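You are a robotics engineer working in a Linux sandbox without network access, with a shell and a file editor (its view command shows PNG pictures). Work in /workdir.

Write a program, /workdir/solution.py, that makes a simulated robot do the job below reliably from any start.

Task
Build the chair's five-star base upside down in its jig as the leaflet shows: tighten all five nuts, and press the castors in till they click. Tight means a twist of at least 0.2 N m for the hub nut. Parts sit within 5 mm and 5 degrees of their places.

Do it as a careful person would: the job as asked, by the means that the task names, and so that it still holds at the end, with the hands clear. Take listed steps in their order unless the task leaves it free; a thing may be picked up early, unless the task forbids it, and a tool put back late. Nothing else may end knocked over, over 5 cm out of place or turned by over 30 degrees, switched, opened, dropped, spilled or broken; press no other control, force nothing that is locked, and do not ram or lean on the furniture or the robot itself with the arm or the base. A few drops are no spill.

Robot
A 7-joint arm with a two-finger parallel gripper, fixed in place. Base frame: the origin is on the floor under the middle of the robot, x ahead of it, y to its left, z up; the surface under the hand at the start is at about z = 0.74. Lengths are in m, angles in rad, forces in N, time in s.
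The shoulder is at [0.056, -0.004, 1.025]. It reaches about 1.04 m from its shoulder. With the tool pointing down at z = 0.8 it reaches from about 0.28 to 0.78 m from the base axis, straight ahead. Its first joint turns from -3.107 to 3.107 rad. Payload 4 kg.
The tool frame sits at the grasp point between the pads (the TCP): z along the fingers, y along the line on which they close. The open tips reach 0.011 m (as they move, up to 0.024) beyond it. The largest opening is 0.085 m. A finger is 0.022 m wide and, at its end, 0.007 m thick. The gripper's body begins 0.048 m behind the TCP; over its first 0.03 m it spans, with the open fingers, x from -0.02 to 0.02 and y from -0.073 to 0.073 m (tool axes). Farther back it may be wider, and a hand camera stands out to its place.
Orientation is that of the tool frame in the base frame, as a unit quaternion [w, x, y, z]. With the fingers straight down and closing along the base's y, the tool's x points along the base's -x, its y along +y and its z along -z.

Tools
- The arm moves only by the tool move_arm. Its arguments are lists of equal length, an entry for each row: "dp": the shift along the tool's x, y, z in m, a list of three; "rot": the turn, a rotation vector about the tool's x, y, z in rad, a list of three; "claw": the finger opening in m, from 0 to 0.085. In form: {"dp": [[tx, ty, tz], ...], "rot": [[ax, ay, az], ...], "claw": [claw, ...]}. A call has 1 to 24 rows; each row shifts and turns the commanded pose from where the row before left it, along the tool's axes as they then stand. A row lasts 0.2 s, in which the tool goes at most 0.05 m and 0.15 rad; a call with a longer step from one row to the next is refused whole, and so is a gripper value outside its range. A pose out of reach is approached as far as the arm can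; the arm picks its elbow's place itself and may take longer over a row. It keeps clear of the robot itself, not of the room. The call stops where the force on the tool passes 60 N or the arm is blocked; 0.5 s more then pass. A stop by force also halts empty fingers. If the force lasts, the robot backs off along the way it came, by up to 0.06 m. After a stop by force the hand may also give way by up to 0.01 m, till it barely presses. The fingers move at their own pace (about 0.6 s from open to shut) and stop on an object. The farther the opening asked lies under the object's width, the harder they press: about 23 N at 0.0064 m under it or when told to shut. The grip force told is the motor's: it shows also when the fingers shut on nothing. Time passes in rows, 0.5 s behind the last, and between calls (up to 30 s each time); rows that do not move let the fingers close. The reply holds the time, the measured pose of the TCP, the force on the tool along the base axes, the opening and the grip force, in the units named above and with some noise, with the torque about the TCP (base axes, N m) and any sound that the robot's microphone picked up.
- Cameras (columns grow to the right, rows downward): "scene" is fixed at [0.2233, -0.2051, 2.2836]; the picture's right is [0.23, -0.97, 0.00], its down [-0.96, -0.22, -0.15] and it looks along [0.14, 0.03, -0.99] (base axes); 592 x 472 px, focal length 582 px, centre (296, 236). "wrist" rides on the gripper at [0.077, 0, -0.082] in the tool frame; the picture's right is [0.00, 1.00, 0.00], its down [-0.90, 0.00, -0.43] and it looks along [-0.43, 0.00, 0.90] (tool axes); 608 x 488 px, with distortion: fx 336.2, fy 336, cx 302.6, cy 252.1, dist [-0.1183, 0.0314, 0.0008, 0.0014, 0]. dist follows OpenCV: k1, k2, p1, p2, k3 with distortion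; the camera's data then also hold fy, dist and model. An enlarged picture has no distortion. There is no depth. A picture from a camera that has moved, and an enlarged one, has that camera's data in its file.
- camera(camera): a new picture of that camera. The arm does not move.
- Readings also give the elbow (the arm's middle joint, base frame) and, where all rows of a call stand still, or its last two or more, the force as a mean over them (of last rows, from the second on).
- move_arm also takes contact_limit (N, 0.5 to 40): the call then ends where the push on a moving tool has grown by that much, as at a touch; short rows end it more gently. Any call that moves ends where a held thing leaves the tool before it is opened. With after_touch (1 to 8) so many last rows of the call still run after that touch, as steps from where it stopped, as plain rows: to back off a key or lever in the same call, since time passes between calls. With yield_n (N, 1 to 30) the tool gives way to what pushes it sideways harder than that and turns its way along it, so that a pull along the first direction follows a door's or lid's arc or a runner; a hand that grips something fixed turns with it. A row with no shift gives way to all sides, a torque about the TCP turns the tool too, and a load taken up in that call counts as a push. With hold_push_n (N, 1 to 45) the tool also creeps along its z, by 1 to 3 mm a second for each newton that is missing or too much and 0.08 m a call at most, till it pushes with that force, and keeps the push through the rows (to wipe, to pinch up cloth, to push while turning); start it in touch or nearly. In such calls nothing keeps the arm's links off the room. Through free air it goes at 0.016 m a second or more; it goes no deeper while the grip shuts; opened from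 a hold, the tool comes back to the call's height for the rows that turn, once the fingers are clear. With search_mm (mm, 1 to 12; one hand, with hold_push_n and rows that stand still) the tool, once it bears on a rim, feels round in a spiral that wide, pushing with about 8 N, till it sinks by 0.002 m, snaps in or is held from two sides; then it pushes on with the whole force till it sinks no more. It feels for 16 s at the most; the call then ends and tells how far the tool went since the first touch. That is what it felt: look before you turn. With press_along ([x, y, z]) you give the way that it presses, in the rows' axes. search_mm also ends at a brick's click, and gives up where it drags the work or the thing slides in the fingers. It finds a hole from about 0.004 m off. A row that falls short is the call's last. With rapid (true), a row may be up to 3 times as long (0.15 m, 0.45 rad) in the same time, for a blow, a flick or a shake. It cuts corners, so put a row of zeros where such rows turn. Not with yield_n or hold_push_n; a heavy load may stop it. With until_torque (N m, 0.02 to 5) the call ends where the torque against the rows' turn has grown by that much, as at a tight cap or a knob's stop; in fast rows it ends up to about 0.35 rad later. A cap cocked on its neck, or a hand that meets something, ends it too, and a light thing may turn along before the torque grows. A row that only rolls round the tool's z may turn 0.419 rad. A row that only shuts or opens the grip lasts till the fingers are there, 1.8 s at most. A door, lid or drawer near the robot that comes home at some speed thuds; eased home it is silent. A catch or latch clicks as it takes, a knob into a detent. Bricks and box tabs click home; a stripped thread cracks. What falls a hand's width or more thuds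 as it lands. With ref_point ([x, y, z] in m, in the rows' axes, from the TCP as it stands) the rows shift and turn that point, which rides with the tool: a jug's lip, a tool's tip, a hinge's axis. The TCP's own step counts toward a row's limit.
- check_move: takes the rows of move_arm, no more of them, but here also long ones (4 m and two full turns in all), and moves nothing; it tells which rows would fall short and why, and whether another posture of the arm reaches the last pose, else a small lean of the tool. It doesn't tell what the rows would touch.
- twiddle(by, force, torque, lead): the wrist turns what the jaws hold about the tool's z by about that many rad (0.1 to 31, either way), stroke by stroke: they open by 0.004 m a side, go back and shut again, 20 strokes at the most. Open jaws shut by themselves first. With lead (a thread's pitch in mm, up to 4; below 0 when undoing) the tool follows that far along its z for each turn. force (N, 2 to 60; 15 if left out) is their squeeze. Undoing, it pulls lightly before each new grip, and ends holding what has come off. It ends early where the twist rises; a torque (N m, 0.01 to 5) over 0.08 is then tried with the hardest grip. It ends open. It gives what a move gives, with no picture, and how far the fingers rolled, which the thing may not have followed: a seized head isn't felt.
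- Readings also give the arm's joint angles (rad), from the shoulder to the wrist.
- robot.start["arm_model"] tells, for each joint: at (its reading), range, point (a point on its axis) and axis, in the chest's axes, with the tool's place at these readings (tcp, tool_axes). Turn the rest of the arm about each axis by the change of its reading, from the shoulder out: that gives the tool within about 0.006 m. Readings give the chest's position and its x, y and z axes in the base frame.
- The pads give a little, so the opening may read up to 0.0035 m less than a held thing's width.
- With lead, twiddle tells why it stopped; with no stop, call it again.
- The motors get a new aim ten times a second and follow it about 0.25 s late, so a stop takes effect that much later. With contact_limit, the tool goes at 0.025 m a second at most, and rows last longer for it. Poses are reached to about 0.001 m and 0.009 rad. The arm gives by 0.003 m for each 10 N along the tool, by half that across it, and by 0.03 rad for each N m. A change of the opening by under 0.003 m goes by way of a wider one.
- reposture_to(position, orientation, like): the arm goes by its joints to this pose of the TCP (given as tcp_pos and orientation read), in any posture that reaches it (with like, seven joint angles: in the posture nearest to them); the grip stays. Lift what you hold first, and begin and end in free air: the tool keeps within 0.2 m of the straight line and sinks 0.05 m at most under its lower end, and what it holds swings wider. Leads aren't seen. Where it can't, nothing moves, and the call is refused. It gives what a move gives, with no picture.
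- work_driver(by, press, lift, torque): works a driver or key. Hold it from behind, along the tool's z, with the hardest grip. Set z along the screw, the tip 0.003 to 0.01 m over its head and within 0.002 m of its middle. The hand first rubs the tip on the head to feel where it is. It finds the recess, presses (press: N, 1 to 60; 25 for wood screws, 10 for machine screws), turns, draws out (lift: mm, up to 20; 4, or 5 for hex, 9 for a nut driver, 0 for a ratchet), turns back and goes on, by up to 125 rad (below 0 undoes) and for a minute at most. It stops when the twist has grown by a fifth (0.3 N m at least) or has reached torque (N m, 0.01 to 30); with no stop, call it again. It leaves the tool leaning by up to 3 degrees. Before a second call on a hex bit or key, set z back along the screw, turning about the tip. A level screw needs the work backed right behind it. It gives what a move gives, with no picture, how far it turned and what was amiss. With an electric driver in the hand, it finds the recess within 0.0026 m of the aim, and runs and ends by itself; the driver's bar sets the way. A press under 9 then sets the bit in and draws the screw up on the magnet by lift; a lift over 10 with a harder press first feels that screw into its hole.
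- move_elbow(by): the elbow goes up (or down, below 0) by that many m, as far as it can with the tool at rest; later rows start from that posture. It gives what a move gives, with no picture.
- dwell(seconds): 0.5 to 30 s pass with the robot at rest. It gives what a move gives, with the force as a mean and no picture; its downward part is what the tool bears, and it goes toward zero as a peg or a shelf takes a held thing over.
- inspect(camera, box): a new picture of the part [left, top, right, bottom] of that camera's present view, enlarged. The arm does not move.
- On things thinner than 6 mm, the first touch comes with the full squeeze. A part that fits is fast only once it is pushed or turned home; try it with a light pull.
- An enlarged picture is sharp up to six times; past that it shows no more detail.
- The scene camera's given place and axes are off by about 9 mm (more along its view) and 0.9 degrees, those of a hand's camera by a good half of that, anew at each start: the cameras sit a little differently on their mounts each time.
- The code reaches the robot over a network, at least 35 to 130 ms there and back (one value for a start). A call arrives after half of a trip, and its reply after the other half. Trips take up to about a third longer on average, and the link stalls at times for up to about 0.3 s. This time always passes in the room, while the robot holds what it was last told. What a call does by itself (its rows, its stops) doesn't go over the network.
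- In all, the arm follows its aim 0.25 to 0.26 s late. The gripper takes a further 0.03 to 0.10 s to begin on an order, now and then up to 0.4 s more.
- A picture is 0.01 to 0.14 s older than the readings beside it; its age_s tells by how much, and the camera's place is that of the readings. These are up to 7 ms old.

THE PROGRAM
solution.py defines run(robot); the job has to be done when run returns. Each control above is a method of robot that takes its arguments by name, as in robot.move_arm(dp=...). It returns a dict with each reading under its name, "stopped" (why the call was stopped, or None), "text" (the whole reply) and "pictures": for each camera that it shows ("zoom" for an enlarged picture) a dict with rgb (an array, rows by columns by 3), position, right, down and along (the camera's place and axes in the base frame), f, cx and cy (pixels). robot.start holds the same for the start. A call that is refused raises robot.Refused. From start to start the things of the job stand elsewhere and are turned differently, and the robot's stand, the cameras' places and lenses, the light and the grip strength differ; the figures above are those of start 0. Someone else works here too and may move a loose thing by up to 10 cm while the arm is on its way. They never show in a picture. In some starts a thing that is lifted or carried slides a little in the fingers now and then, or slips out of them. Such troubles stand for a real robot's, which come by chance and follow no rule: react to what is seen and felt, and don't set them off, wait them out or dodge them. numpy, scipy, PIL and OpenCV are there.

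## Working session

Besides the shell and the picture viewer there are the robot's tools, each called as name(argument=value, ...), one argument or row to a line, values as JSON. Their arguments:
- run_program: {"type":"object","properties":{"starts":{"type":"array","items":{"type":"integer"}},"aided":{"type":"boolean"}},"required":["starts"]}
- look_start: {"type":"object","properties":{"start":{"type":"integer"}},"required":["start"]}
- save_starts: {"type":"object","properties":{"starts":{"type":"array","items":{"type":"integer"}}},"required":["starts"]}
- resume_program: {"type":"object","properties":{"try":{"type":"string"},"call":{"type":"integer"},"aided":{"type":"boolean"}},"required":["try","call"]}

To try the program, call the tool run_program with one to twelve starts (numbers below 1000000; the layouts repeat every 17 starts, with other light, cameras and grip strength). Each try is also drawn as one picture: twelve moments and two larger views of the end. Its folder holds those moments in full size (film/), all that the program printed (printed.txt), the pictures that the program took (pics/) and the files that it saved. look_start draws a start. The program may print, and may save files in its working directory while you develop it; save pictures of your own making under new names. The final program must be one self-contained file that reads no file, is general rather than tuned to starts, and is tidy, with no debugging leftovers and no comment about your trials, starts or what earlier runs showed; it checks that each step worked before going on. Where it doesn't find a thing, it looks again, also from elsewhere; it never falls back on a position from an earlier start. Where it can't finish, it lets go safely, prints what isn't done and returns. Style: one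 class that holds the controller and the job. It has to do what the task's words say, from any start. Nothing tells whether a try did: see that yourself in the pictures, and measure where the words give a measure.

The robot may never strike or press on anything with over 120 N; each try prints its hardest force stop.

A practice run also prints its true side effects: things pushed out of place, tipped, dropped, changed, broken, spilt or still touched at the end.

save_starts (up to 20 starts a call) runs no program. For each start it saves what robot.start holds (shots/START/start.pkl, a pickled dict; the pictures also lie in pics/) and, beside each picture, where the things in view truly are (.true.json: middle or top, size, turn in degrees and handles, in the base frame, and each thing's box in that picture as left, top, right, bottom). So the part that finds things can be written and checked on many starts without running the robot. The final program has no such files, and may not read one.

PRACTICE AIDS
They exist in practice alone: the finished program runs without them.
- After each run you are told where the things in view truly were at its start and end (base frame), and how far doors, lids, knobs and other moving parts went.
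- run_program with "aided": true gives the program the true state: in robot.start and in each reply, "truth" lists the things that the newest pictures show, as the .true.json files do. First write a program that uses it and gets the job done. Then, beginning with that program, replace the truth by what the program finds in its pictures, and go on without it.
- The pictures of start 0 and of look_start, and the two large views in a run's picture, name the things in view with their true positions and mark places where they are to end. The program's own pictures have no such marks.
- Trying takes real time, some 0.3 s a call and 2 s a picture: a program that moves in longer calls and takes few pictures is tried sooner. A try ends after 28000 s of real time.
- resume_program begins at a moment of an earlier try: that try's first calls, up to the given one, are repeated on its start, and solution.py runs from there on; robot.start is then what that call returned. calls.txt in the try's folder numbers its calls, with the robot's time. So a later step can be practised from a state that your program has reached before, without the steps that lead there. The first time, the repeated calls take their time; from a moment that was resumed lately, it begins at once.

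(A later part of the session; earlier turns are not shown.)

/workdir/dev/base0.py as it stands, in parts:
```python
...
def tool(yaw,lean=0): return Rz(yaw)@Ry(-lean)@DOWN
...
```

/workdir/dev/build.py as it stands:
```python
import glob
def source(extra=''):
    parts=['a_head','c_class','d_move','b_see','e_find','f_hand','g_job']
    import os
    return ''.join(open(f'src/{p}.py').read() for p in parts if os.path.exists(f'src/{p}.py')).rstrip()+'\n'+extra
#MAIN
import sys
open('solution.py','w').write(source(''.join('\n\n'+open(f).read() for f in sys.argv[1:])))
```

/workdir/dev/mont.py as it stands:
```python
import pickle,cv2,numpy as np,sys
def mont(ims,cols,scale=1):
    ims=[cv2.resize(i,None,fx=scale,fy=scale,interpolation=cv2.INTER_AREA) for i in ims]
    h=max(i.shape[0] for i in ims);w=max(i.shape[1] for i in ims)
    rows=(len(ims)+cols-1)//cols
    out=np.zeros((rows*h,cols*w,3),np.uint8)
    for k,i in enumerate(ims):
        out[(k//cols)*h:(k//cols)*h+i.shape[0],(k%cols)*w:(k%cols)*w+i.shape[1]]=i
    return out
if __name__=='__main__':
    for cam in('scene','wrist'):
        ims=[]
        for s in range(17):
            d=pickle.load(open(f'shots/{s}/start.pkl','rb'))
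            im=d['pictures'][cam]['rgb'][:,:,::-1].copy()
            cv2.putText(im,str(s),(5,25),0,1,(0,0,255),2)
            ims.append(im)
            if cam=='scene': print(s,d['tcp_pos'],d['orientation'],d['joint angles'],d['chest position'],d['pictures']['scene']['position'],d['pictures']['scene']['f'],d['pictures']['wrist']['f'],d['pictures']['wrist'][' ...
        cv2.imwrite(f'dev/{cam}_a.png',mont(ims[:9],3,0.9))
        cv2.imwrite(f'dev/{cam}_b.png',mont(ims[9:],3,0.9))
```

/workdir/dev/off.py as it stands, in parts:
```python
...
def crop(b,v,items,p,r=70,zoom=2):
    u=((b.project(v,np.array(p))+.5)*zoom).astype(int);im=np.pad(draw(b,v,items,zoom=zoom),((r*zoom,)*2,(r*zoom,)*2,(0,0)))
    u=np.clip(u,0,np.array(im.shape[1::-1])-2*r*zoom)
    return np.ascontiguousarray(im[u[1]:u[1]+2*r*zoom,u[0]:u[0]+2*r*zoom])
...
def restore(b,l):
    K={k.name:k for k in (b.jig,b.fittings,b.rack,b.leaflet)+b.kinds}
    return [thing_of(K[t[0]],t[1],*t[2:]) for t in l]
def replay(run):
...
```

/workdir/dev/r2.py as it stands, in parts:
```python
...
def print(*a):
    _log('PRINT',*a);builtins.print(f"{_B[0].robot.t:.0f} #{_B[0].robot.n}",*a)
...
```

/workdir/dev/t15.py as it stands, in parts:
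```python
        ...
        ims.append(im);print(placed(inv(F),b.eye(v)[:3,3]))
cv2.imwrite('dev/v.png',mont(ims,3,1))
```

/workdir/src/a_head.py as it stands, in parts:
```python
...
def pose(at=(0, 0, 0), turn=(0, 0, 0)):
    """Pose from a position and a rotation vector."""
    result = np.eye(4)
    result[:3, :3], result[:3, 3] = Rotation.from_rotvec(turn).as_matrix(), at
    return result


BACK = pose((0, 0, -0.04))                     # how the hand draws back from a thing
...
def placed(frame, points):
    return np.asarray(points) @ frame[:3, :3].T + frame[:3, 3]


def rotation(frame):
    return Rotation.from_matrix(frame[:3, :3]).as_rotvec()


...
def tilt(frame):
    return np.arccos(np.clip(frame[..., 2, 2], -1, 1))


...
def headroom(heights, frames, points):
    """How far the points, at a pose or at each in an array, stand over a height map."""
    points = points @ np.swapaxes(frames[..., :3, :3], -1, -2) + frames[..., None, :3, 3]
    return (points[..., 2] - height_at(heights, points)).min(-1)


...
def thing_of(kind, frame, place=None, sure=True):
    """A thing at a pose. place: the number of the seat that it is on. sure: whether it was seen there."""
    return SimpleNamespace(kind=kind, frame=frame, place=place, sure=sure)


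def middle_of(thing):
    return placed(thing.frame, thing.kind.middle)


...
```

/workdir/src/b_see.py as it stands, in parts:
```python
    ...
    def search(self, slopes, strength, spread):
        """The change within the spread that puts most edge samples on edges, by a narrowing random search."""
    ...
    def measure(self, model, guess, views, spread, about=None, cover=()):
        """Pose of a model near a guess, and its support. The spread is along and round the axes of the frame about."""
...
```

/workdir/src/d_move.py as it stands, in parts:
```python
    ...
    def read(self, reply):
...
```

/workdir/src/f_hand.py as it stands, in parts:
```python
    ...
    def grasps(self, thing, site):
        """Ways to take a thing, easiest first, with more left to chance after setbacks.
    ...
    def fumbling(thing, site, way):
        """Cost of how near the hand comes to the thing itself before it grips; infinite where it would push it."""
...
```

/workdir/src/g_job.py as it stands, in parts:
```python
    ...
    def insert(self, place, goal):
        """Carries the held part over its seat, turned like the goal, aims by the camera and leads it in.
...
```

```bash
cd /workdir && ls runs | tail -30 | tr '\n' ' '; echo; for k in hub leg clamp nut; do echo $k; grep -h "low     $k" runs/02[34]*/log.txt | sed 's/.* d \[\(.*\)\] r .*\] \(.*\) w.*/\1 \2/' | awk '{printf "%s/%s ", $3,$4}'; echo; done; cat dev/off.py; cat dev/t17.py
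```

```text
018_start2 018_start5 019_start2 020_start1 020_start10 020_start2 020_start3 020_start4 020_start5 020_start6 020_start7 020_start8 020_start9 021_start1 021_start3 022_start1 022_start3 023_start0 023_start1 023_start2 023_start3 023_start5 024_start10 024_start2 024_start3 024_start4 024_start6 024_start7 024_start8 024_start9 
hub
-0.3/-6.37 -0.3/-4.93 -0.7/-5.38 0.4/-6.41 -0./-5.46 0.8/-6.32 0.2/-5.09 -0.6/-5.05 0.1/-6.44 -0.8/-6.42 -0.4/-5.36 -0.4/-4.84 -0.7/-5.14 
leg
-0.5/-2.17 0.8/-2.67 0.2/-2.81 0.7/-2.24 -0.3/-1.67 0.3/-2.21 0.4/-2.27 0.2/-2.85 0.3/-1.44 -0.3/-1.96 1.1/-2.75 0.2/-2.55 -0.7/-1.8 -0.3/-1.06 0.1/-2.22 -0.3/-2.47 -0.7/-2.13 -0./-2.61 0.8/-2.31 0.6/-2.25 0.7/-0.8 -0.2/-1.23 0.4/-1.63 -0./-2.53 -0.4/-1.3 0.3/-2.02 -0./-1.99 -1.2/-2.62 0.8/-2.64 -0.2/-1.65 0.3/-2.27 0.5/-1.33 0.6/-1.84 -0.1/-2.14 0.4/-2.53 0.5/-2.41 0.3/-1.49 0.3/-1.73 0.6/-2.4 0.5/-1.9 -0.2/-2.17 0.4/-1.79 0.6/-1.96 -0.2/-2.5 0.3/-2.23 0.3/-2.49 -0.2/-2.33 0.4/-2.79 -0.2/-0.92 0.1/-2.4 0.3/-0.69 0.2/-2.87 0.5/-1.34 
clamp
0.6/-2.38 -0.1/-1.71 0.4/-2.69 0.6/-2.82 
nut
0.7/2.15 0.8/2.26 1./3.83 1.1/-0.23 1.9/-0.35 0.7/2.38 4./11.78 0.8/0.9 1.3/1.04 0.8/2.37 0.8/2.24 0.7/2.2 1.4/1.92 0.2/2.65 1.3/1.02 1.3/4.59 0.5/1.69 
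"""offline harness: loads pieces of the program with a fake robot"""
import sys,glob,json,pickle,os,time
sys.path.insert(0,'dev')
from mont import mont
import numpy as np,cv2
np.set_printoptions(precision=4,suppress=True,linewidth=200)
exec(open('dev/build.py').read().split('#MAIN')[0]);exec(compile(source(),'solution','exec'))
_s=pickle.load(open('shots/0/start.pkl','rb'))
class Fake:
    start=_s
    def camera(s,camera): return {'pictures':{'wrist':s.d}}
def draw(b,v,items,cover=(),zoom=1):
    im=cv2.resize(np.ascontiguousarray(v.rgb[:,:,::-1]),None,fx=zoom,fy=zoom,interpolation=cv2.INTER_CUBIC)
    for k,(m,T) in enumerate(items):
        e=b.outline(m,T,v,cover)
        for u in b.project(v,placed(T,e[:,0])): cv2.circle(im,tuple((((u+.5)*zoom-.5)*16).round().astype(int)),12,[(0,0,255),(255,0,255),(0,255,255),(255,0,0)][k%4],-1,cv2.LINE_AA,4)
    return im
def crop(b,v,items,p,r=70,zoom=2):
    u=((b.project(v,np.array(p))+.5)*zoom).astype(int);im=np.pad(draw(b,v,items,zoom=zoom),((r*zoom,)*2,(r*zoom,)*2,(0,0)))
    u=np.clip(u,0,np.array(im.shape[1::-1])-2*r*zoom)
    return np.ascontiguousarray(im[u[1]:u[1]+2*r*zoom,u[0]:u[0]+2*r*zoom])
def show(T): return np.r_[T[:3,3],tilt(T),yaw(T)]
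class Views:
    def __init__(s,b,fs,log): s.b,s.fs,s.log,s.c=b,fs,log,{}
    def __len__(s): return len(s.log)
    def __getitem__(s,i):
        if isinstance(i,slice): return [s[k] for k in range(*i.indices(len(s)))]
        if i not in s.c:
            b=s.b;f=s.fs[i];d=json.load(open(f));d['rgb']=cv2.imread(f[:-4]+'png')[:,:,::-1].copy();b.robot.d=d;b.tool,b.width=s.log[i];v=b.picture();v.rgb=d['rgb'];s.c[i]=v
        return s.c[i]
def restore(b,l):
    K={k.name:k for k in (b.jig,b.fittings,b.rack,b.leaflet)+b.kinds}
    return [thing_of(K[t[0]],t[1],*t[2:]) for t in l]
def replay(run):
    st=pickle.load(open(f'runs/{run}/state.pkl','rb'));b=ChairBase(Fake());b.correction=st['cal'];b.table_tint=st['tint'];b.table=st['jig'][2,3];b.camera_in_tool=st['cam']
    b.note=lambda *a:None
    b.fixed=restore(b,st['fixed']) if 'fixed' in st else [thing_of(b.jig,st['jig']),thing_of(b.fittings,st['jig'])]
    fs=[f for f in sorted(glob.glob(f'runs/{run}/pics/*.json'),key=lambda f:int(os.path.basename(f).split('_')[0])) if '/000_' not in f and 'true' not in f and 'scene' not in f]
    V=Views(b,fs,st['log'])
    if isinstance(st['desk'],tuple):
        f=b.fixed;b.fixed=[];grid,colour=b.chart(V[:5],"table",0.0);b.fixed=f
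        patches = ndimage.label(ndimage.binary_opening(colour > 0.3, iterations=2))[0]
        b.desk = ConvexHull(grid[patches == np.argmax(np.bincount(patches.ravel())[1:]) + 1, :2])
    else: b.desk=ConvexHull(st['desk'])
    return b,V,st
exec(open('dev/t16.py').read().split('#MAIN')[0])
import copy
name=sys.argv[1];N=int(sys.argv[2]);atts=[int(a) for a in sys.argv[3].split(',')];rng=np.random.default_rng(int(os.environ.get('S',0)))
B={}
for n in (1,2,6):
    b=setup(n);kind=getattr(b,name)
    for k in b.kinds:
        ts=[t for t in b.loose if t.kind is k]
        for t in ts[:2] if k is kind else ts:
            if k is kind and k.count==1: break
            p,s=b.open_seats(k)[0];b.forget(t);b.count_as_built(k,s,p)
        if k is kind: break
    B[n]=b
res=[]
for i in range(N):
    n=(1,2,6)[i%3];b=B[n];kind=getattr(b,name);built,loose=list(b.built),list(b.loose)
    old=[t for t in b.loose if t.kind is kind][0];b.forget(old);H=b.relief(b.things(),0.002);a=atts[i//3%len(atts)];seat=b.open_seats(kind)[0][1]
    while 1:
        u=rng.random();m=middle_of(old)*(1-u)+placed(seat,kind.middle)*u+rng.normal(0,.06,3)
        F=pose(m,rng.uniform(0,6.28)*UP)@pose(turn=kind.attitudes[a][0])@pose(-kind.middle);F=raised(F,b.table-placed(F,kind.model.corners)[:,2].min())
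        if headroom(H,F,kind.skin)>-1e-4 and b.inland(placed(F,kind.skin)).min()>0: break
    t=thing_of(kind,F);b.loose.insert(0,t);t0=time.time();m=middle_of(t)
    r=sim(b,t,os.environ.get('V'));res.append(r);print(n,'att',a,m[:2].round(3),'yaw',round(float(np.arctan2(F[1,2],F[0,2]) if kind is b.castor else np.arctan2(F[1,0],F[0,0])),2),'->',r,'' if r else f'stuck att {attitude_of(kind,t.frame)} at {middle_of(t).round(3)}',f'{time.time()-t0:.0f}s',flush=True)
    b.built,b.loose=built,loose
print(name,res)
```

```bash
cd /workdir && python3 - <<'E'
import glob,re
for f in sorted(glob.glob('runs/02[34]*/log.txt')):
    L=open(f).read().splitlines();out=[]
    for i,l in enumerate(L):
        if ' lead ' in l and (i+1==len(L) or ' lead ' not in L[i+1]):
            m=re.search(r'lead\s+(\w+).*? d \[(.*?)\] r \[(.*?)\] (\S+)',l)
            z=m.group(2).split()[2];s=f"{m.group(1)[0]}{z}/{m.group(4)}"
            if m.group(1)=='leg':
                g=re.search(r' d \[(.*?)\]',L[i+1]);s+=f"({g.group(1).split()[2]})" if g else ''
            out.append(s)
    print(f.split('/')[1],' '.join(out))
E
```

```text
023_start0 h2.7/-0.39 l47.5/0.07(0.3) l47./-0.18(0.4) l46.2/0.01(0.1) l46.9/-0.01(-0.) l47.6/0.59(-1.3) c15.1/0.12 n3./-0.44 n2.9/-0.04 n2.3/1.38
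023_start1 h1.8/0.12 n0.9/-1.46
023_start2 h2.3/-0.1 l46.8/-0.14(-0.2) l46.7/0.04(-0.2) l46.2/-0.53(0.1)
023_start3 h2.2/-0.37
023_start5 h2./-0.27 l47.7/-0.12(-0.3) l46.9/-0.1(-0.1) l46.8/-0.15(-0.1) l46.1/0.13(0.4) l48.2/-0.04(-0.3) c22./2.8 c21.1/2.52 c16.5/0.32 c17.5/-0.13 c17./0.04
024_start10 h3.3/-0.12 l47.1/-0.04(-0.2) l47.2/0.41(0.) l47.1/0.23(0.1) l46.2/-0.06(-0.1) l50.8/0.93(-0.) l46.9/-0.2(0.1) c22.1/2.02 c21.9/3.97 c16.9/0.08 c17./0.25
024_start2 h2.6/0.07 l50.2/2.13(-0.1) l47.3/0.62(0.2) l46.3/-0.08(-0.1) l47./0.24(-0.2) l47.3/-0.17(0.1) l46.7/0.05(-0.2)
024_start3 h2.2/0.07 l46.2/-0.1(-0.8) l47.3/0.08(-0.1) l47.6/0.13(0.2) l46.3/-0.1(-0.5) l49.7/1.02(-1.4) l47.1/0.16(-0.)
024_start4 h3.4/4.15 l51.6/1.03(-0.3) l46.7/0.44(-3.1) l46.6/0.21(-0.1) l47.2/0.08(0.) l46.7/0.25(0.1) l47.3/-0.22(-0.3) l46.6/0.74(-0.1) c15.1/0.06 n1./-0.89 n1./-1.3 n4.1/2.65 n0.8/-1.77
024_start6 h1.7/-0.11 l47./-0.23(-3.8) l47.1/0.22(-2.7) l48.6/0.97(-2.9) l47.9/0.18(-3.7) l47./0.67(-2.9) l47.3/-0.31(0.4) l47.7/0.15(-0.) l47./-0.28(-0.) l47.5/-0.05(-0.1) l46.8/0.49(0.1)
024_start7 h2.3/-0.13 l46.9/0.07(-0.2) l47.1/-0.02(-0.3) l50.1/3.56(-0.) l47./-0.42(0.3) l47.3/-0.08(-0.2) l46.6/0.05(-0.2) c15./-0.17 n1.4/-0.61 n2./0.18 n2.3/0.03 n1.9/-0.12
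024_start8 h3.1/0.09 l46.4/0.02(-0.3) l47.3/0.14(0.4) l47./-0.34(-0.3) l46.6/0.2(-0.3) l46.1/-0.04(0.2) c16.2/0.25 n1.4/0.41 n5.8/3.86 n5./3.61 n1.8/0.03 n1.2/0.13 n1.3/-0.56 n2.5/0.15
024_start9 h1.8/-0.06 l47.4/0.0(-0.1) l46.6/-0.06(-0.1) l47.2/-0.3(0.3) l47.1/0.1(0.) l46.8/0.1(0.4) c17.1/0.12 c16.6/-0.18 c21.8/2.51 c21.8/3.74 c21.7/4.84 c19.8/3.05 c23.6/3.88 c21.2/2.86 c21.7/2.62 c21.4/2.5 c21.4/3.13 c21.3/5.49 c21.4/7.24 c17.5/0.04 c17.1/0.53
```

```bash
cd /workdir && sed -n 1,110p runs/024_start6/log.txt | grep -v " lead " | cut -c1-190 | sed -n 8,70p
```

```text
  144.4 #69 PLAN leg at [0.807 0.377 0.759] att 0 cost 0.25 place 4 pinch [0.078 0.    0.016] lean 0.43 -> att 0 at [ 0.711 -0.149  0.779] lean 0.42
  160.1 #82   move_arm: heard thud stopped the held thing left the tool (injected) F [1.2, -0.5, 0.1] at [0.7974, 0.2159, 0.8788] q [0.291, 0.984, 0.126, 0.892, -0.264, 0.894, -1.016]
  160.1 #82 PRINT leg: the leg slipped out of the fingers
  188.3 #98 locate  leg    d [ 10.1 -73.6 -30. ] r [0.    0.    1.702] 0.72 w 0.0853 at [0.808 0.259 0.759] tilt 0 yaw 98 att 0 TRUTH [0.808, 0.26, 0.759] 0 97.0
  218.9 #101 pick    leg    d [0.  0.1 0. ] r [ 0.     0.    -0.002] 0.7 w 0.0426 
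  218.9 #101 PLAN leg at [0.808 0.259 0.759] att 0 cost 0.32 place 4 pinch [0.078 0.    0.016] lean 0.34 -> att 0 at [ 0.711 -0.149  0.779] lean 0.00
  235.3 #110 grip    leg    d [-2.6 -2.2  0.7] r [-0.001 -0.005 -0.017] 0.44 w 0.0300 
  235.3 #110 base    hub    d [ 0.6 -0.1  0. ] r [ 0.     0.    -0.001] 0.97 w 0.0300 
  250.3 #121 grip    leg    d [ 1.2  0.4 -3.8] r [-0.001  0.049  0.012] 0.49 w 0.0300 
  252.0 #123 grip    leg    d [ 0.8 -1.7 -2.1] r [-0.001  0.028 -0.018] 0.49 w 0.0300 
  252.0 #123 base    hub    d [-0.2  0.1  0. ] r [ 0.     0.    -0.001] 0.91 w 0.0300 
  270.0 #138 grip    leg    d [-0.8  1.5 -2.7] r [-0.001  0.034  0.022] 0.42 w 0.0295 
  271.7 #140 grip    leg    d [ 2.1  1.  -2.4] r [-0.01   0.08  -0.002] 0.49 w 0.0295 
  271.7 #140 base    hub    d [0.3 0.  0. ] r [ 0.     0.    -0.001] 0.99 w 0.0295 
  285.6 #151 grip    leg    d [-0.3 -1.2 -2.9] r [-0.003  0.038 -0.007] 0.51 w 0.0295 
  287.4 #153 grip    leg    d [ 0.2  0.  -0.8] r [-0.002  0.012 -0.001] 0.47 w 0.0295 
  287.4 #153 base    hub    d [-0.1 -0.2  0. ] r [ 0.  0. -0.] 0.96 w 0.0295 
  300.1 #161 grip    leg    d [ 0.3  2.  -3.7] r [-0.036  0.065  0.02 ] 0.57 w 0.0292 
  301.9 #163 grip    leg    d [-0.6  0.3  0. ] r [-0.004  0.001  0.002] 0.55 w 0.0292 
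  301.9 #163 base    hub    d [0.1 0.4 0. ] r [ 0.  0. -0.] 0.99 w 0.0292 
  316.2 #173 grip    leg    d [ 1.9  0.8 -2.9] r [-0.002  0.039  0.009] 0.5 w 0.0292 
  318.9 #174   move_arm: heard None stopped stopped in row 6: the force on the tool changed by as much as was asked; the commanded pose now lies on the row's line, as far along as the tool g
  321.6 #176   move_arm: heard None stopped stopped in row 5: the force on the tool changed by as much as was asked; the commanded pose now lies on the row's line, as far along as the tool g
  323.8 #178   move_arm: heard None stopped stopped in row 2: the force on the tool changed by as much as was asked; the commanded pose now lies on the row's line, as far along as the tool g
  324.9 #179 PRINT leg: the leg stuck on its way down
  328.3 #181 grip    leg    d [ -5.4   0.4 -12.7] r [ 0.023  0.174 -0.017] 0.56 w 0.0283 
  363.7 #201 locate  leg    d [ -0.2 101.9 -19.3] r [-0.015  0.016 -1.572] 0.77 w 0.0849 at [ 0.65  -0.291  0.759] tilt 1 yaw -90 att 0 TRUTH [0.651, -0.291, 0.759] 0 -90.0
  395.4 #204 pick    leg    d [ 0.2 -0.5  0. ] r [-0.    -0.     0.003] 0.78 w 0.0415 
  395.4 #204 PLAN leg at [ 0.651 -0.292  0.759] att 0 cost 0.02 place 4 pinch [0.078 0.    0.016] lean 0.06 -> att 0 at [ 0.712 -0.15   0.779] lean 0.06
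  407.0 #213 grip    leg    d [ 0.5 -0.6 -1.1] r [-0.001  0.01   0.   ] 0.62 w 0.0282 
  407.0 #213 base    hub    d [-0.3  0.   0. ] r [0.    0.    0.002] 0.99 w 0.0282 
  428.2 #232 grip    leg    d [-0.2  0.4  0.4] r [ 0.    -0.005  0.001] 0.67 w 0.0282 
  433.1 #234 low     leg    d [-1.2  0.3 -0.1] r [-0.001  0.001  0.005] -2.14 w 0.0282 
  445.6 #241 base    hub    d [-0.6  0.2  0. ] r [0.    0.    0.001] 0.87 w 0.0426 
  445.6 #241 review  leg    d [-1.4  0.2 -1.8] r [-0.006 -0.01   0.002] 0.75 w 0.0426 
  449.8 #243 pick    leg    d [0.1 1.3 0. ] r [ 0.     0.    -0.001] 0.78 w 0.0426 
  449.8 #243 PLAN leg at [0.611 0.304 0.759] att 0 cost 0.01 place 0 pinch [0.078 0.    0.016] lean 0.00 -> att 0 at [0.711 0.048 0.779] lean 0.00
  463.7 #254   move_arm: heard None stopped the held thing left the tool (injected) F [0.3, 0.8, -0.1] at [0.6916, 0.0329, 0.8615] q [0.302, 0.976, 0.627, 1.005, -0.531, 1.304, -2.278]
  463.7 #254 PRINT leg: the leg slipped out of the fingers
  492.9 #270 locate  leg    d [-57.3 -56.1 -10.7] r [-0.086  0.066  0.781] 0.78 w 0.0853 at [0.7   0.099 0.769] tilt 6 yaw 45 att 0 TRUTH [0.701, 0.1, 0.769] 6 45.0
  524.7 #273 pick    leg    d [0.5 0.6 0. ] r [ 0.  0. -0.] 0.8 w 0.0417 
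  524.7 #273 PLAN leg at [0.701 0.1   0.769] att 0 cost 0.02 place 0 pinch [0.078 0.    0.016] lean 0.08 -> att 0 at [0.711 0.048 0.779] lean 0.03
  534.4 #281 grip    leg    d [-0.  -0.3 -0.3] r [-0.     0.005 -0.   ] 0.65 w 0.0277 
  534.4 #281 base    hub    d [-0.2 -0.1  0. ] r [0.    0.    0.002] 0.98 w 0.0277 
  554.0 #298 grip    leg    d [-0.2  0.  -0. ] r [-0.     0.001  0.002] 0.66 w 0.0277 
  558.9 #300 low     leg    d [ 0.6 -0.   0.4] r [-0.005  0.001  0.003] -2.53 w 0.0277 
  571.3 #307 base    hub    d [-0.2 -0.3  0. ] r [ 0.     0.    -0.002] 0.85 w 0.0423 
  571.3 #307 review  leg    d [ 0.1 -0.4 -0.7] r [ 0.004 -0.004  0.004] 0.73 w 0.0423 
  579.3 #310 pick    leg    d [-0.3  1.2  0. ] r [ 0.     0.    -0.002] 0.79 w 0.0423 
  579.3 #310 PLAN leg at [0.53  0.393 0.759] att 0 cost 0.02 place 3 pinch [0.078 0.    0.016] lean 0.00 -> att 0 at [ 0.523 -0.21   0.779] lean 0.00
  594.0 #319 grip    leg    d [0.  0.5 0.1] r [0.004 0.031 0.002] 0.69 w 0.0279 
  594.0 #319 base    hub    d [ 0.1 -0.4  0. ] r [ 0.     0.    -0.001] 0.99 w 0.0279 
  612.6 #335 grip    leg    d [-0.5 -0.1 -0. ] r [0.    0.001 0.001] 0.7 w 0.0279 
  617.5 #337 low     leg    d [-0.9  0.7  0.5] r [0.001 0.005 0.004] -2.41 w 0.0279 
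  628.8 #344 base    hub    d [-0.4  0.4  0. ] r [ 0.     0.    -0.004] 0.85 w 0.0424 
  628.8 #344 review  leg    d [-1.   0.9 -0.7] r [ 0.008 -0.005  0.005] 0.81 w 0.0424 
  633.5 #346 pick    leg    d [-0.3  1.   0. ] r [ 0.     0.    -0.001] 0.81 w 0.0424 
  633.5 #346 PLAN leg at [0.444 0.372 0.759] att 0 cost 0.01 place 1 pinch [0.078 0.    0.016] lean 0.00 -> att 0 at [0.523 0.109 0.779] lean 0.00
  647.0 #357   move_arm: heard None stopped the held thing left the tool (injected) F [0.1, -0.3, 0.4] at [0.5298, 0.0865, 0.859] q [0.321, 0.602, 0.225, 1.686, -0.178, 0.871, -1.272]
```

```bash
cd /workdir && grep -n "castor" runs/024_start9/log.txt | grep -v " click " | cut -c1-200 | awk '/ lead /{l=$0;next}{if(l)print l;l="";print}' | sed -n 28,110p
```

```text
136:  998.0 #515 grip    castor d [1.  0.3 1.5] r [-0.004 -0.031 -0.005] 0.5 w 0.0491 
138: 1033.0 #536 locate  castor d [-23.2  40.1 -11. ] r [ 1.721 -0.998  1.483] 0.72 w 0.0854 at [ 0.409 -0.27   0.767] tilt 99 yaw -60 att 1 TRUTH [0.409, -0.27, 0.766] 98 -60.0
140: 1057.7 #541 PRINT castor: the arm can't get there: it found no way there; nothing moved
142: 1063.7 #548 PRINT castor: the arm can't get there: it found no way there; nothing moved
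143: 1068.3 #553 pick    castor d [ 0.  -0.2  0. ] r [ 0.001 -0.    -0.   ] 0.66 w 0.0660 
144: 1068.3 #553 PLAN castor at [ 0.409 -0.271  0.767] att 1 cost 0.22 place 1 pinch [0.019 0.    0.063] lean 0.72 -> att 0 at [0.485 0.121 0.821] lean 1.00
145: 1085.0 #566 grip    castor d [-0.9 -0.7  1.3] r [ 0.003  0.012 -0.001] 0.62 w 0.0524 
148: 1095.7 #574 lead    castor d [ 0.6  0.1 21.8] r [0.001 0.001 0.   ] 2.51 w 0.0524 
149: 1096.8 #576 grip    castor d [-0.4  0.   0.1] r [ 0.    -0.001 -0.   ] 0.6 w 0.0524 
152: 1106.3 #583 lead    castor d [-0.2  0.2 21.8] r [0.003 0.003 0.   ] 3.74 w 0.0524 
153: 1107.4 #585 grip    castor d [ 0.2 -0.3 -0.2] r [ 0.001  0.001 -0.   ] 0.62 w 0.0524 
157: 1120.2 #595 lead    castor d [ 0.1  0.1 21.7] r [ 0.001  0.007 -0.001] 4.84 w 0.0524 
158: 1121.3 #597 grip    castor d [0.2 0.5 0.5] r [-0.001 -0.005  0.002] 0.61 w 0.0524 
162: 1135.6 #608 lead    castor d [-0.8  0.5 19.8] r [ 0.004 -0.006  0.001] 3.05 w 0.0524 
163: 1137.5 #610 grip    castor d [-0.2 -0.1 -0.3] r [-0.     0.002 -0.001] 0.6 w 0.0524 
165: 1148.2 #620 lead    castor d [-0.4  0.1 23.6] r [0.003 0.001 0.   ] 3.88 w 0.0524 
166: 1149.4 #622 grip    castor d [ 2.4 -0.2  0.6] r [-0.    -0.013 -0.003] 0.65 w 0.0524 
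169: 1158.9 #629 lead    castor d [ 0.4  0.3 21.2] r [-0.003  0.003 -0.006] 2.86 w 0.0524 
170: 1160.0 #631 grip    castor d [-0.5  0.1  0.3] r [-0.001 -0.006  0.   ] 0.6 w 0.0524 
173: 1177.2 #646 lead    castor d [ 0.5  0.4 21.7] r [0.005 0.003 0.002] 2.62 w 0.0524 
174: 1178.4 #648 grip    castor d [ 0.1 -0.  -0.1] r [ 0.001  0.005 -0.003] 0.62 w 0.0524 
177: 1191.0 #659 lead    castor d [-0.3 -0.7 21.4] r [-0.002  0.008  0.002] 2.5 w 0.0524 
178: 1192.1 #661 grip    castor d [-0.2 -0.2  0.2] r [ 0.    -0.007  0.002] 0.6 w 0.0524 
181: 1201.0 #667 lead    castor d [ 0.4 -0.4 21.4] r [-0.007  0.003 -0.002] 3.13 w 0.0524 
182: 1202.2 #669 grip    castor d [0.2 0.1 0.1] r [ 0.     0.    -0.001] 0.6 w 0.0524 
186: 1218.8 #684 lead    castor d [ 0.2 -0.6 21.3] r [-0.002  0.    -0.001] 5.49 w 0.0524 
187: 1220.1 #686 grip    castor d [-0.1  0.1 -0.1] r [0.    0.003 0.   ] 0.61 w 0.0524 
191: 1230.5 #693 lead    castor d [-0.2  0.  21.4] r [ 0.003  0.006 -0.004] 7.24 w 0.0524 
192: 1231.7 #695 grip    castor d [-0.  -0.3 -0.1] r [0. 0. 0.] 0.61 w 0.0524 
198: 1247.8 #707 lead    castor d [ 0.4  0.4 17.5] r [-0.    -0.003  0.001] 0.04 w 0.0524 
209: 1271.1 #723 review  castor d [1.4 1.2 1.4] r [-0.011 -0.007  0.003] 0.81 w 0.0664 
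210: 1276.5 #725 pick    castor d [-1.4 -0.2 -0. ] r [-0.02  -0.     0.395] 0.42 w 0.0664 
211: 1276.5 #725 PRINT castor: the castor is no longer where it was seen
212: 1306.7 #742 locate  castor d [-17.5  -6.5 -43.5] r [-0.01   0.041  0.354] 0.78 w 0.0854 at [ 0.329 -0.36   0.792] tilt 2 yaw 20 att 0 TRUTH [0.329, -0.359, 0.791] 3 20.0
213: 1329.8 #746 pick    castor d [-0.3  0.  -0. ] r [-0.    -0.     0.001] 0.71 w 0.0665 
214: 1329.8 #746 PLAN castor at [ 0.329 -0.36   0.792] att 0 cost 0.02 place 3 pinch [0.019 0.    0.063] lean 0.18 -> att 0 at [ 0.486 -0.426  0.821] lean 0.22
216: 1353.3 #766 PRINT castor: the castor slipped out of the fingers
217: 1382.2 #782 locate  castor d [ 61.4 -10.5  -8.5] r [-0.175 -1.717 -0.148] 0.68 w 0.0852 at [ 0.392 -0.495  0.767] tilt 99 yaw 168 att 1 TRUTH [0.392, -0.494, 0.766] 98 168.0
218: 1407.1 #785 pick    castor d [0.4 0.1 0. ] r [-0.004  0.     0.001] 0.69 w 0.0663 
219: 1407.1 #785 PLAN castor at [ 0.393 -0.495  0.767] att 1 cost 0.51 place 2 pinch [0.019 0.    0.063] lean 0.66 -> att 0 at [ 0.321 -0.158  0.821] lean 1.06
220: 1419.3 #793 grip    castor d [-1.3  0.8  0.1] r [-0.002  0.003  0.003] 0.61 w 0.0525 
226: 1434.1 #802 lead    castor d [-0.  -0.1 17.1] r [-0.002 -0.001  0.001] 0.53 w 0.0525 
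228: 1467.4 #820 locate  castor d [-40.2  18.1 -25.6] r [ 1.415 -0.294  2.399] 0.71 w 0.0854 at [ 0.306 -0.152  0.832] tilt 61 yaw 157 att 1 TRUTH [0.319, -0.157, 0.822] 0 -23.0
229: 1493.0 #823 pick    castor d [-0.1 -0.2  0. ] r [ 0.001 -0.     0.001] 0.59 w 0.0663 
230: 1493.0 #823 PLAN castor at [ 0.306 -0.153  0.832] att 1 cost 0.05 place 2 pinch [0.019 0.    0.063] lean 0.18 -> att 0 at [ 0.32  -0.158  0.821] lean 0.89
```

```bash
cd /workdir && export OMP_NUM_THREADS=1 OPENBLAS_NUM_THREADS=1 && cat > dev/t26.py <<'E'
exec(open('dev/off.py').read())
b,V,st=replay('024_start6')
N=[n for n in st['notes'] if n['tag']=='grip' and n['kind']=='leg']
ims=[]
for n in N[:1]+N[2:3]+N[12:13]:
    v=V[n['pic']];k=b.leg;pinch=(0.078,0,0.016)
    pivot=v.tool@pose(placed(n['b'],pinch))
    for sp in ((0.012,0.0015,0.01,0.03,0.13,0.04),(0.012,0.0015,0.01,0.15,0.13,0.04),(0.012,0.003,0.01,0.3,0.13,0.06)):
        f,s=b.measure(k.model,v.tool@n['b'],[v],sp,pivot)
        g=inv(v.tool)@f;print(n['pic'],round(s,2),(placed(g,(0,0,0))-placed(n['b'],(0,0,0)))*1000,rotation(g@inv(n['b'])))
    ims+= [crop(b,v,[(k.model,v.tool@n['a'])],placed(f,(0.03,0,0.016)),r=130,zoom=2),crop(b,v,[(k.model,f)],placed(f,(0.03,0,0.016)),r=130,zoom=2)]
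cv2.imwrite('dev/v.png',np.vstack([np.hstack(ims[0::2]),np.hstack(ims[1::2])]))
E
python3 dev/t26.py
```

```text
24 0.45 [-2.5754 -2.0725  2.1013] [-0.009  -0.011  -0.0175]
24 0.55 [-1.0838  3.2896 -1.6169] [-0.2035  0.0146 -0.0023]
24 0.56 [-0.8902  4.4816  2.2958] [-0.2906  0.003  -0.0013]
26 0.55 [ 1.5618  0.3226 -1.1428] [-0.009   0.0465 -0.0039]
26 0.57 [ 1.5873  1.8882 -1.7261] [-0.0621  0.0504  0.0038]
26 0.62 [ 1.5526  6.2772 -1.6035] [-0.246   0.0522  0.0266]
43 0.68 [-0.1551  0.4052  0.4452] [-0.0004 -0.0046  0.0007]
43 0.68 [-0.1533  0.4703  0.4508] [-0.0026 -0.0047  0.001 ]
43 0.67 [-0.1299  0.607   0.4021] [-0.0072 -0.0034  0.0016]
```

View /workdir/dev/v.png

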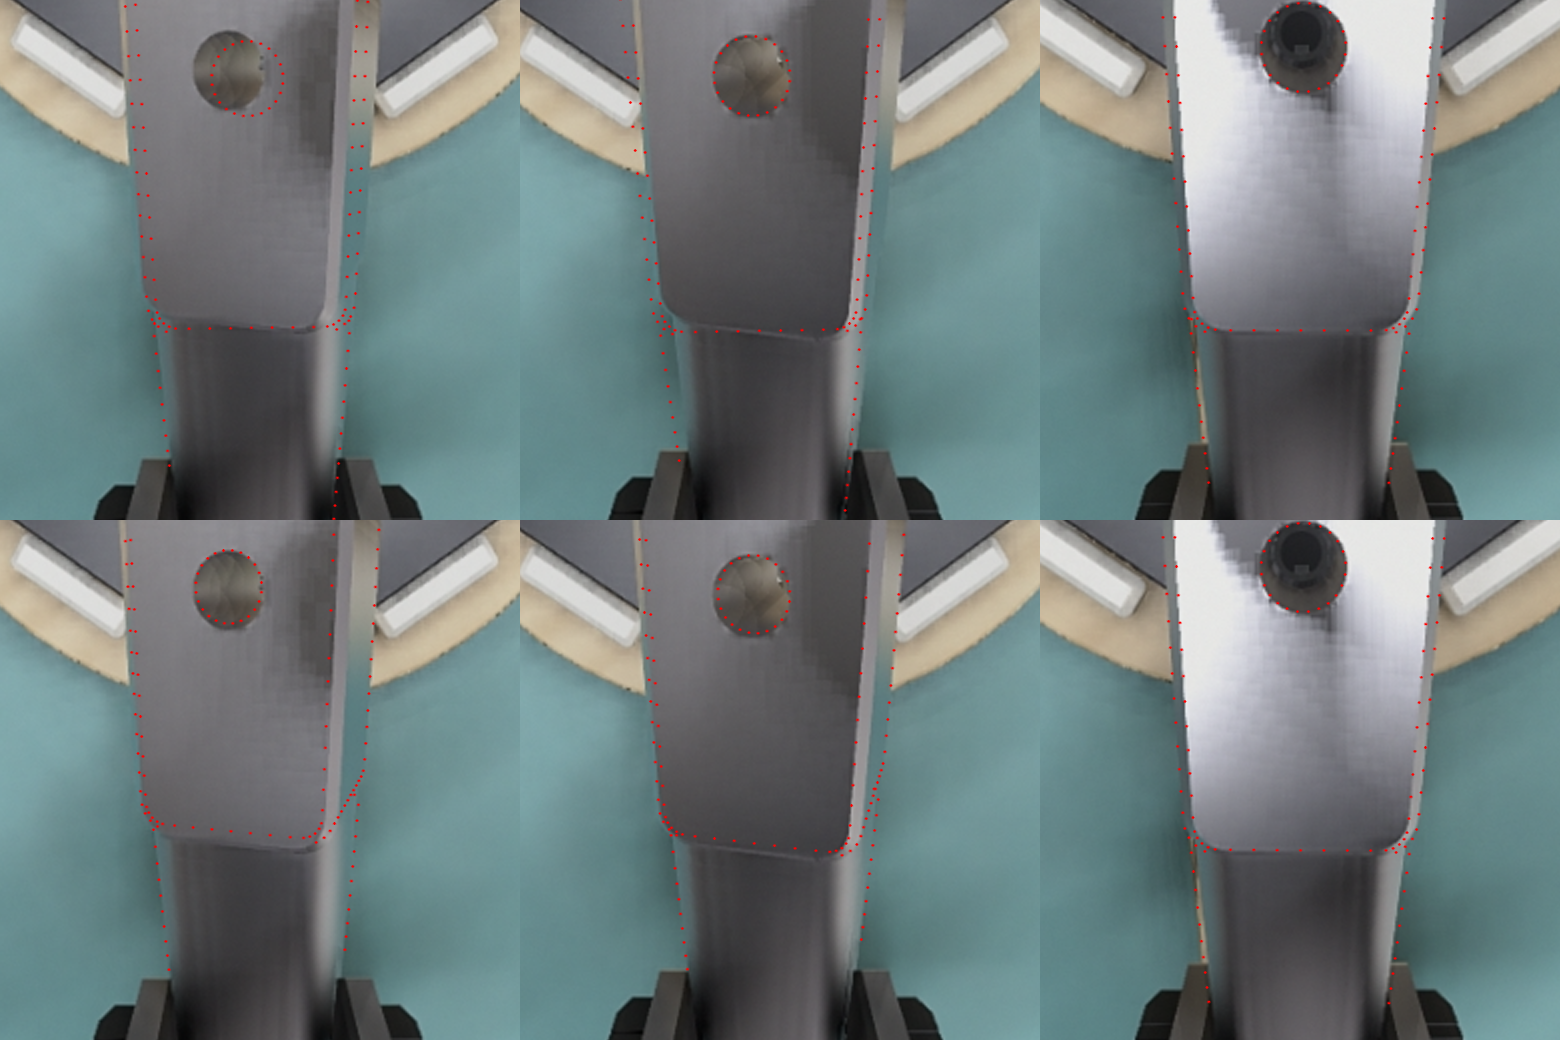

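```bash
cd /workdir && export OMP_NUM_THREADS=1 OPENBLAS_NUM_THREADS=1 && grep -n "locate  nut\|PRINT" runs/024_start7/log.txt | tail -8 | cut -c1-220; cat > dev/t27.py <<'E'
exec(open('dev/off.py').read())
b,V,st=replay('024_start7')
e=st['events'][-1]
b.built=restore(b,e['built']);b.loose=[t for t in restore(b,e['loose']) if t.sure]
t=thing_of(b.nut,e['frame']);b.loose.insert(0,t)
print(placed(inv(b.fixed[0].frame),middle_of(t)),tilt(t.frame))
m=placed(inv(b.fixed[0].frame),middle_of(t));print(np.hypot(*m[:2]),np.degrees(np.arctan2(m[1],m[0]))%72)
site=b.site(t);W=b.grasps(t,site);print(len(W))
R=np.array([(headroom(site.tight,w.tool,site.open),headroom(site.roomy,w.tool,b.hand_body),headroom(site.tight,w.tool,site.shut),headroom(site.roomy,w.tool@BACK,site.whole),w.cost) for w in W])
for k in np.argsort(-R[:,:4].min(1))[:8]: print(R[k]*1000,np.pi-tilt(W[k].tool),b.fumbling(t,site,W[k]))
cv2.imwrite('dev/v.png',np.hstack([crop(b,v,[(b.nut.model,t.frame)],middle_of(t),r=100,zoom=2) for v in V[e['pics'][0]:e['pics'][1]]]))
E
python3 dev/t27.py
```

```text
175: 1287.0 #667 PRINT nut: no nut lies where the hand can take it
176: 1342.6 #680 locate  nut    d [ 0.5 -0.1 -7.2] r [ 0.032 -0.017 -2.764] 0.71 w 0.0855 at [ 0.519 -0.07   0.759] tilt 1 yaw -158 att 0 TRUTH [0.519, -0.071, 0.759] 0 -54.0
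177: 1342.6 #680 PRINT nut: no nut lies where the hand can take it
178: 1400.5 #694 locate  nut    d [ 0.4 -0.  -7.1] r [-0.073  0.003  3.006] 0.72 w 0.0855 at [ 0.519 -0.07   0.759] tilt 3 yaw 172 att 0 TRUTH [0.519, -0.071, 0.759] 0 -54.0
179: 1400.5 #694 PRINT nut: no nut lies where the hand can take it
180: 1456.1 #707 locate  nut    d [ 0.8  0.1 -6.9] r [ 0.029 -0.037 -0.684] 0.72 w 0.0855 at [ 0.519 -0.07   0.759] tilt 3 yaw -39 att 0 TRUTH [0.519, -0.071, 0.759] 0 -54.0
181: 1456.1 #707 PRINT nut: no nut lies where the hand can take it
182: 1503.7 #716 PRINT sim time limit
[0.0009 0.0964 0.0193] 0.04610320747291358
0.09644806647902389 17.487509533899185
51769
[ -26.0156   42.7654  -26.5212   36.8792 1196.1614] 0.37368092086918425 0.0
[ -26.0156   57.9674  -26.5212   36.8792 1217.0761] 0.37368092086918425 0.0
[ -26.5754   49.4286  -26.0394   37.412  1924.0913] 0.5050288762146917 0.0
[ -26.5754   49.6561  -26.0394   37.412  1905.4714] 0.5050288762146913 0.0
[-25.7207  55.1876 -26.6695  14.8462 888.8501] 0.37368092086918425 0.0
[-25.7207  44.1408 -26.6695  14.8462 867.8113] 0.37368092086918425 0.0
[ -26.779    51.6102  -25.9704   37.9331 1573.5114] 0.5050288762146913 0.0
[ -26.779    51.3828  -25.9704   37.9331 1592.3036] 0.5050288762146917 0.0
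```

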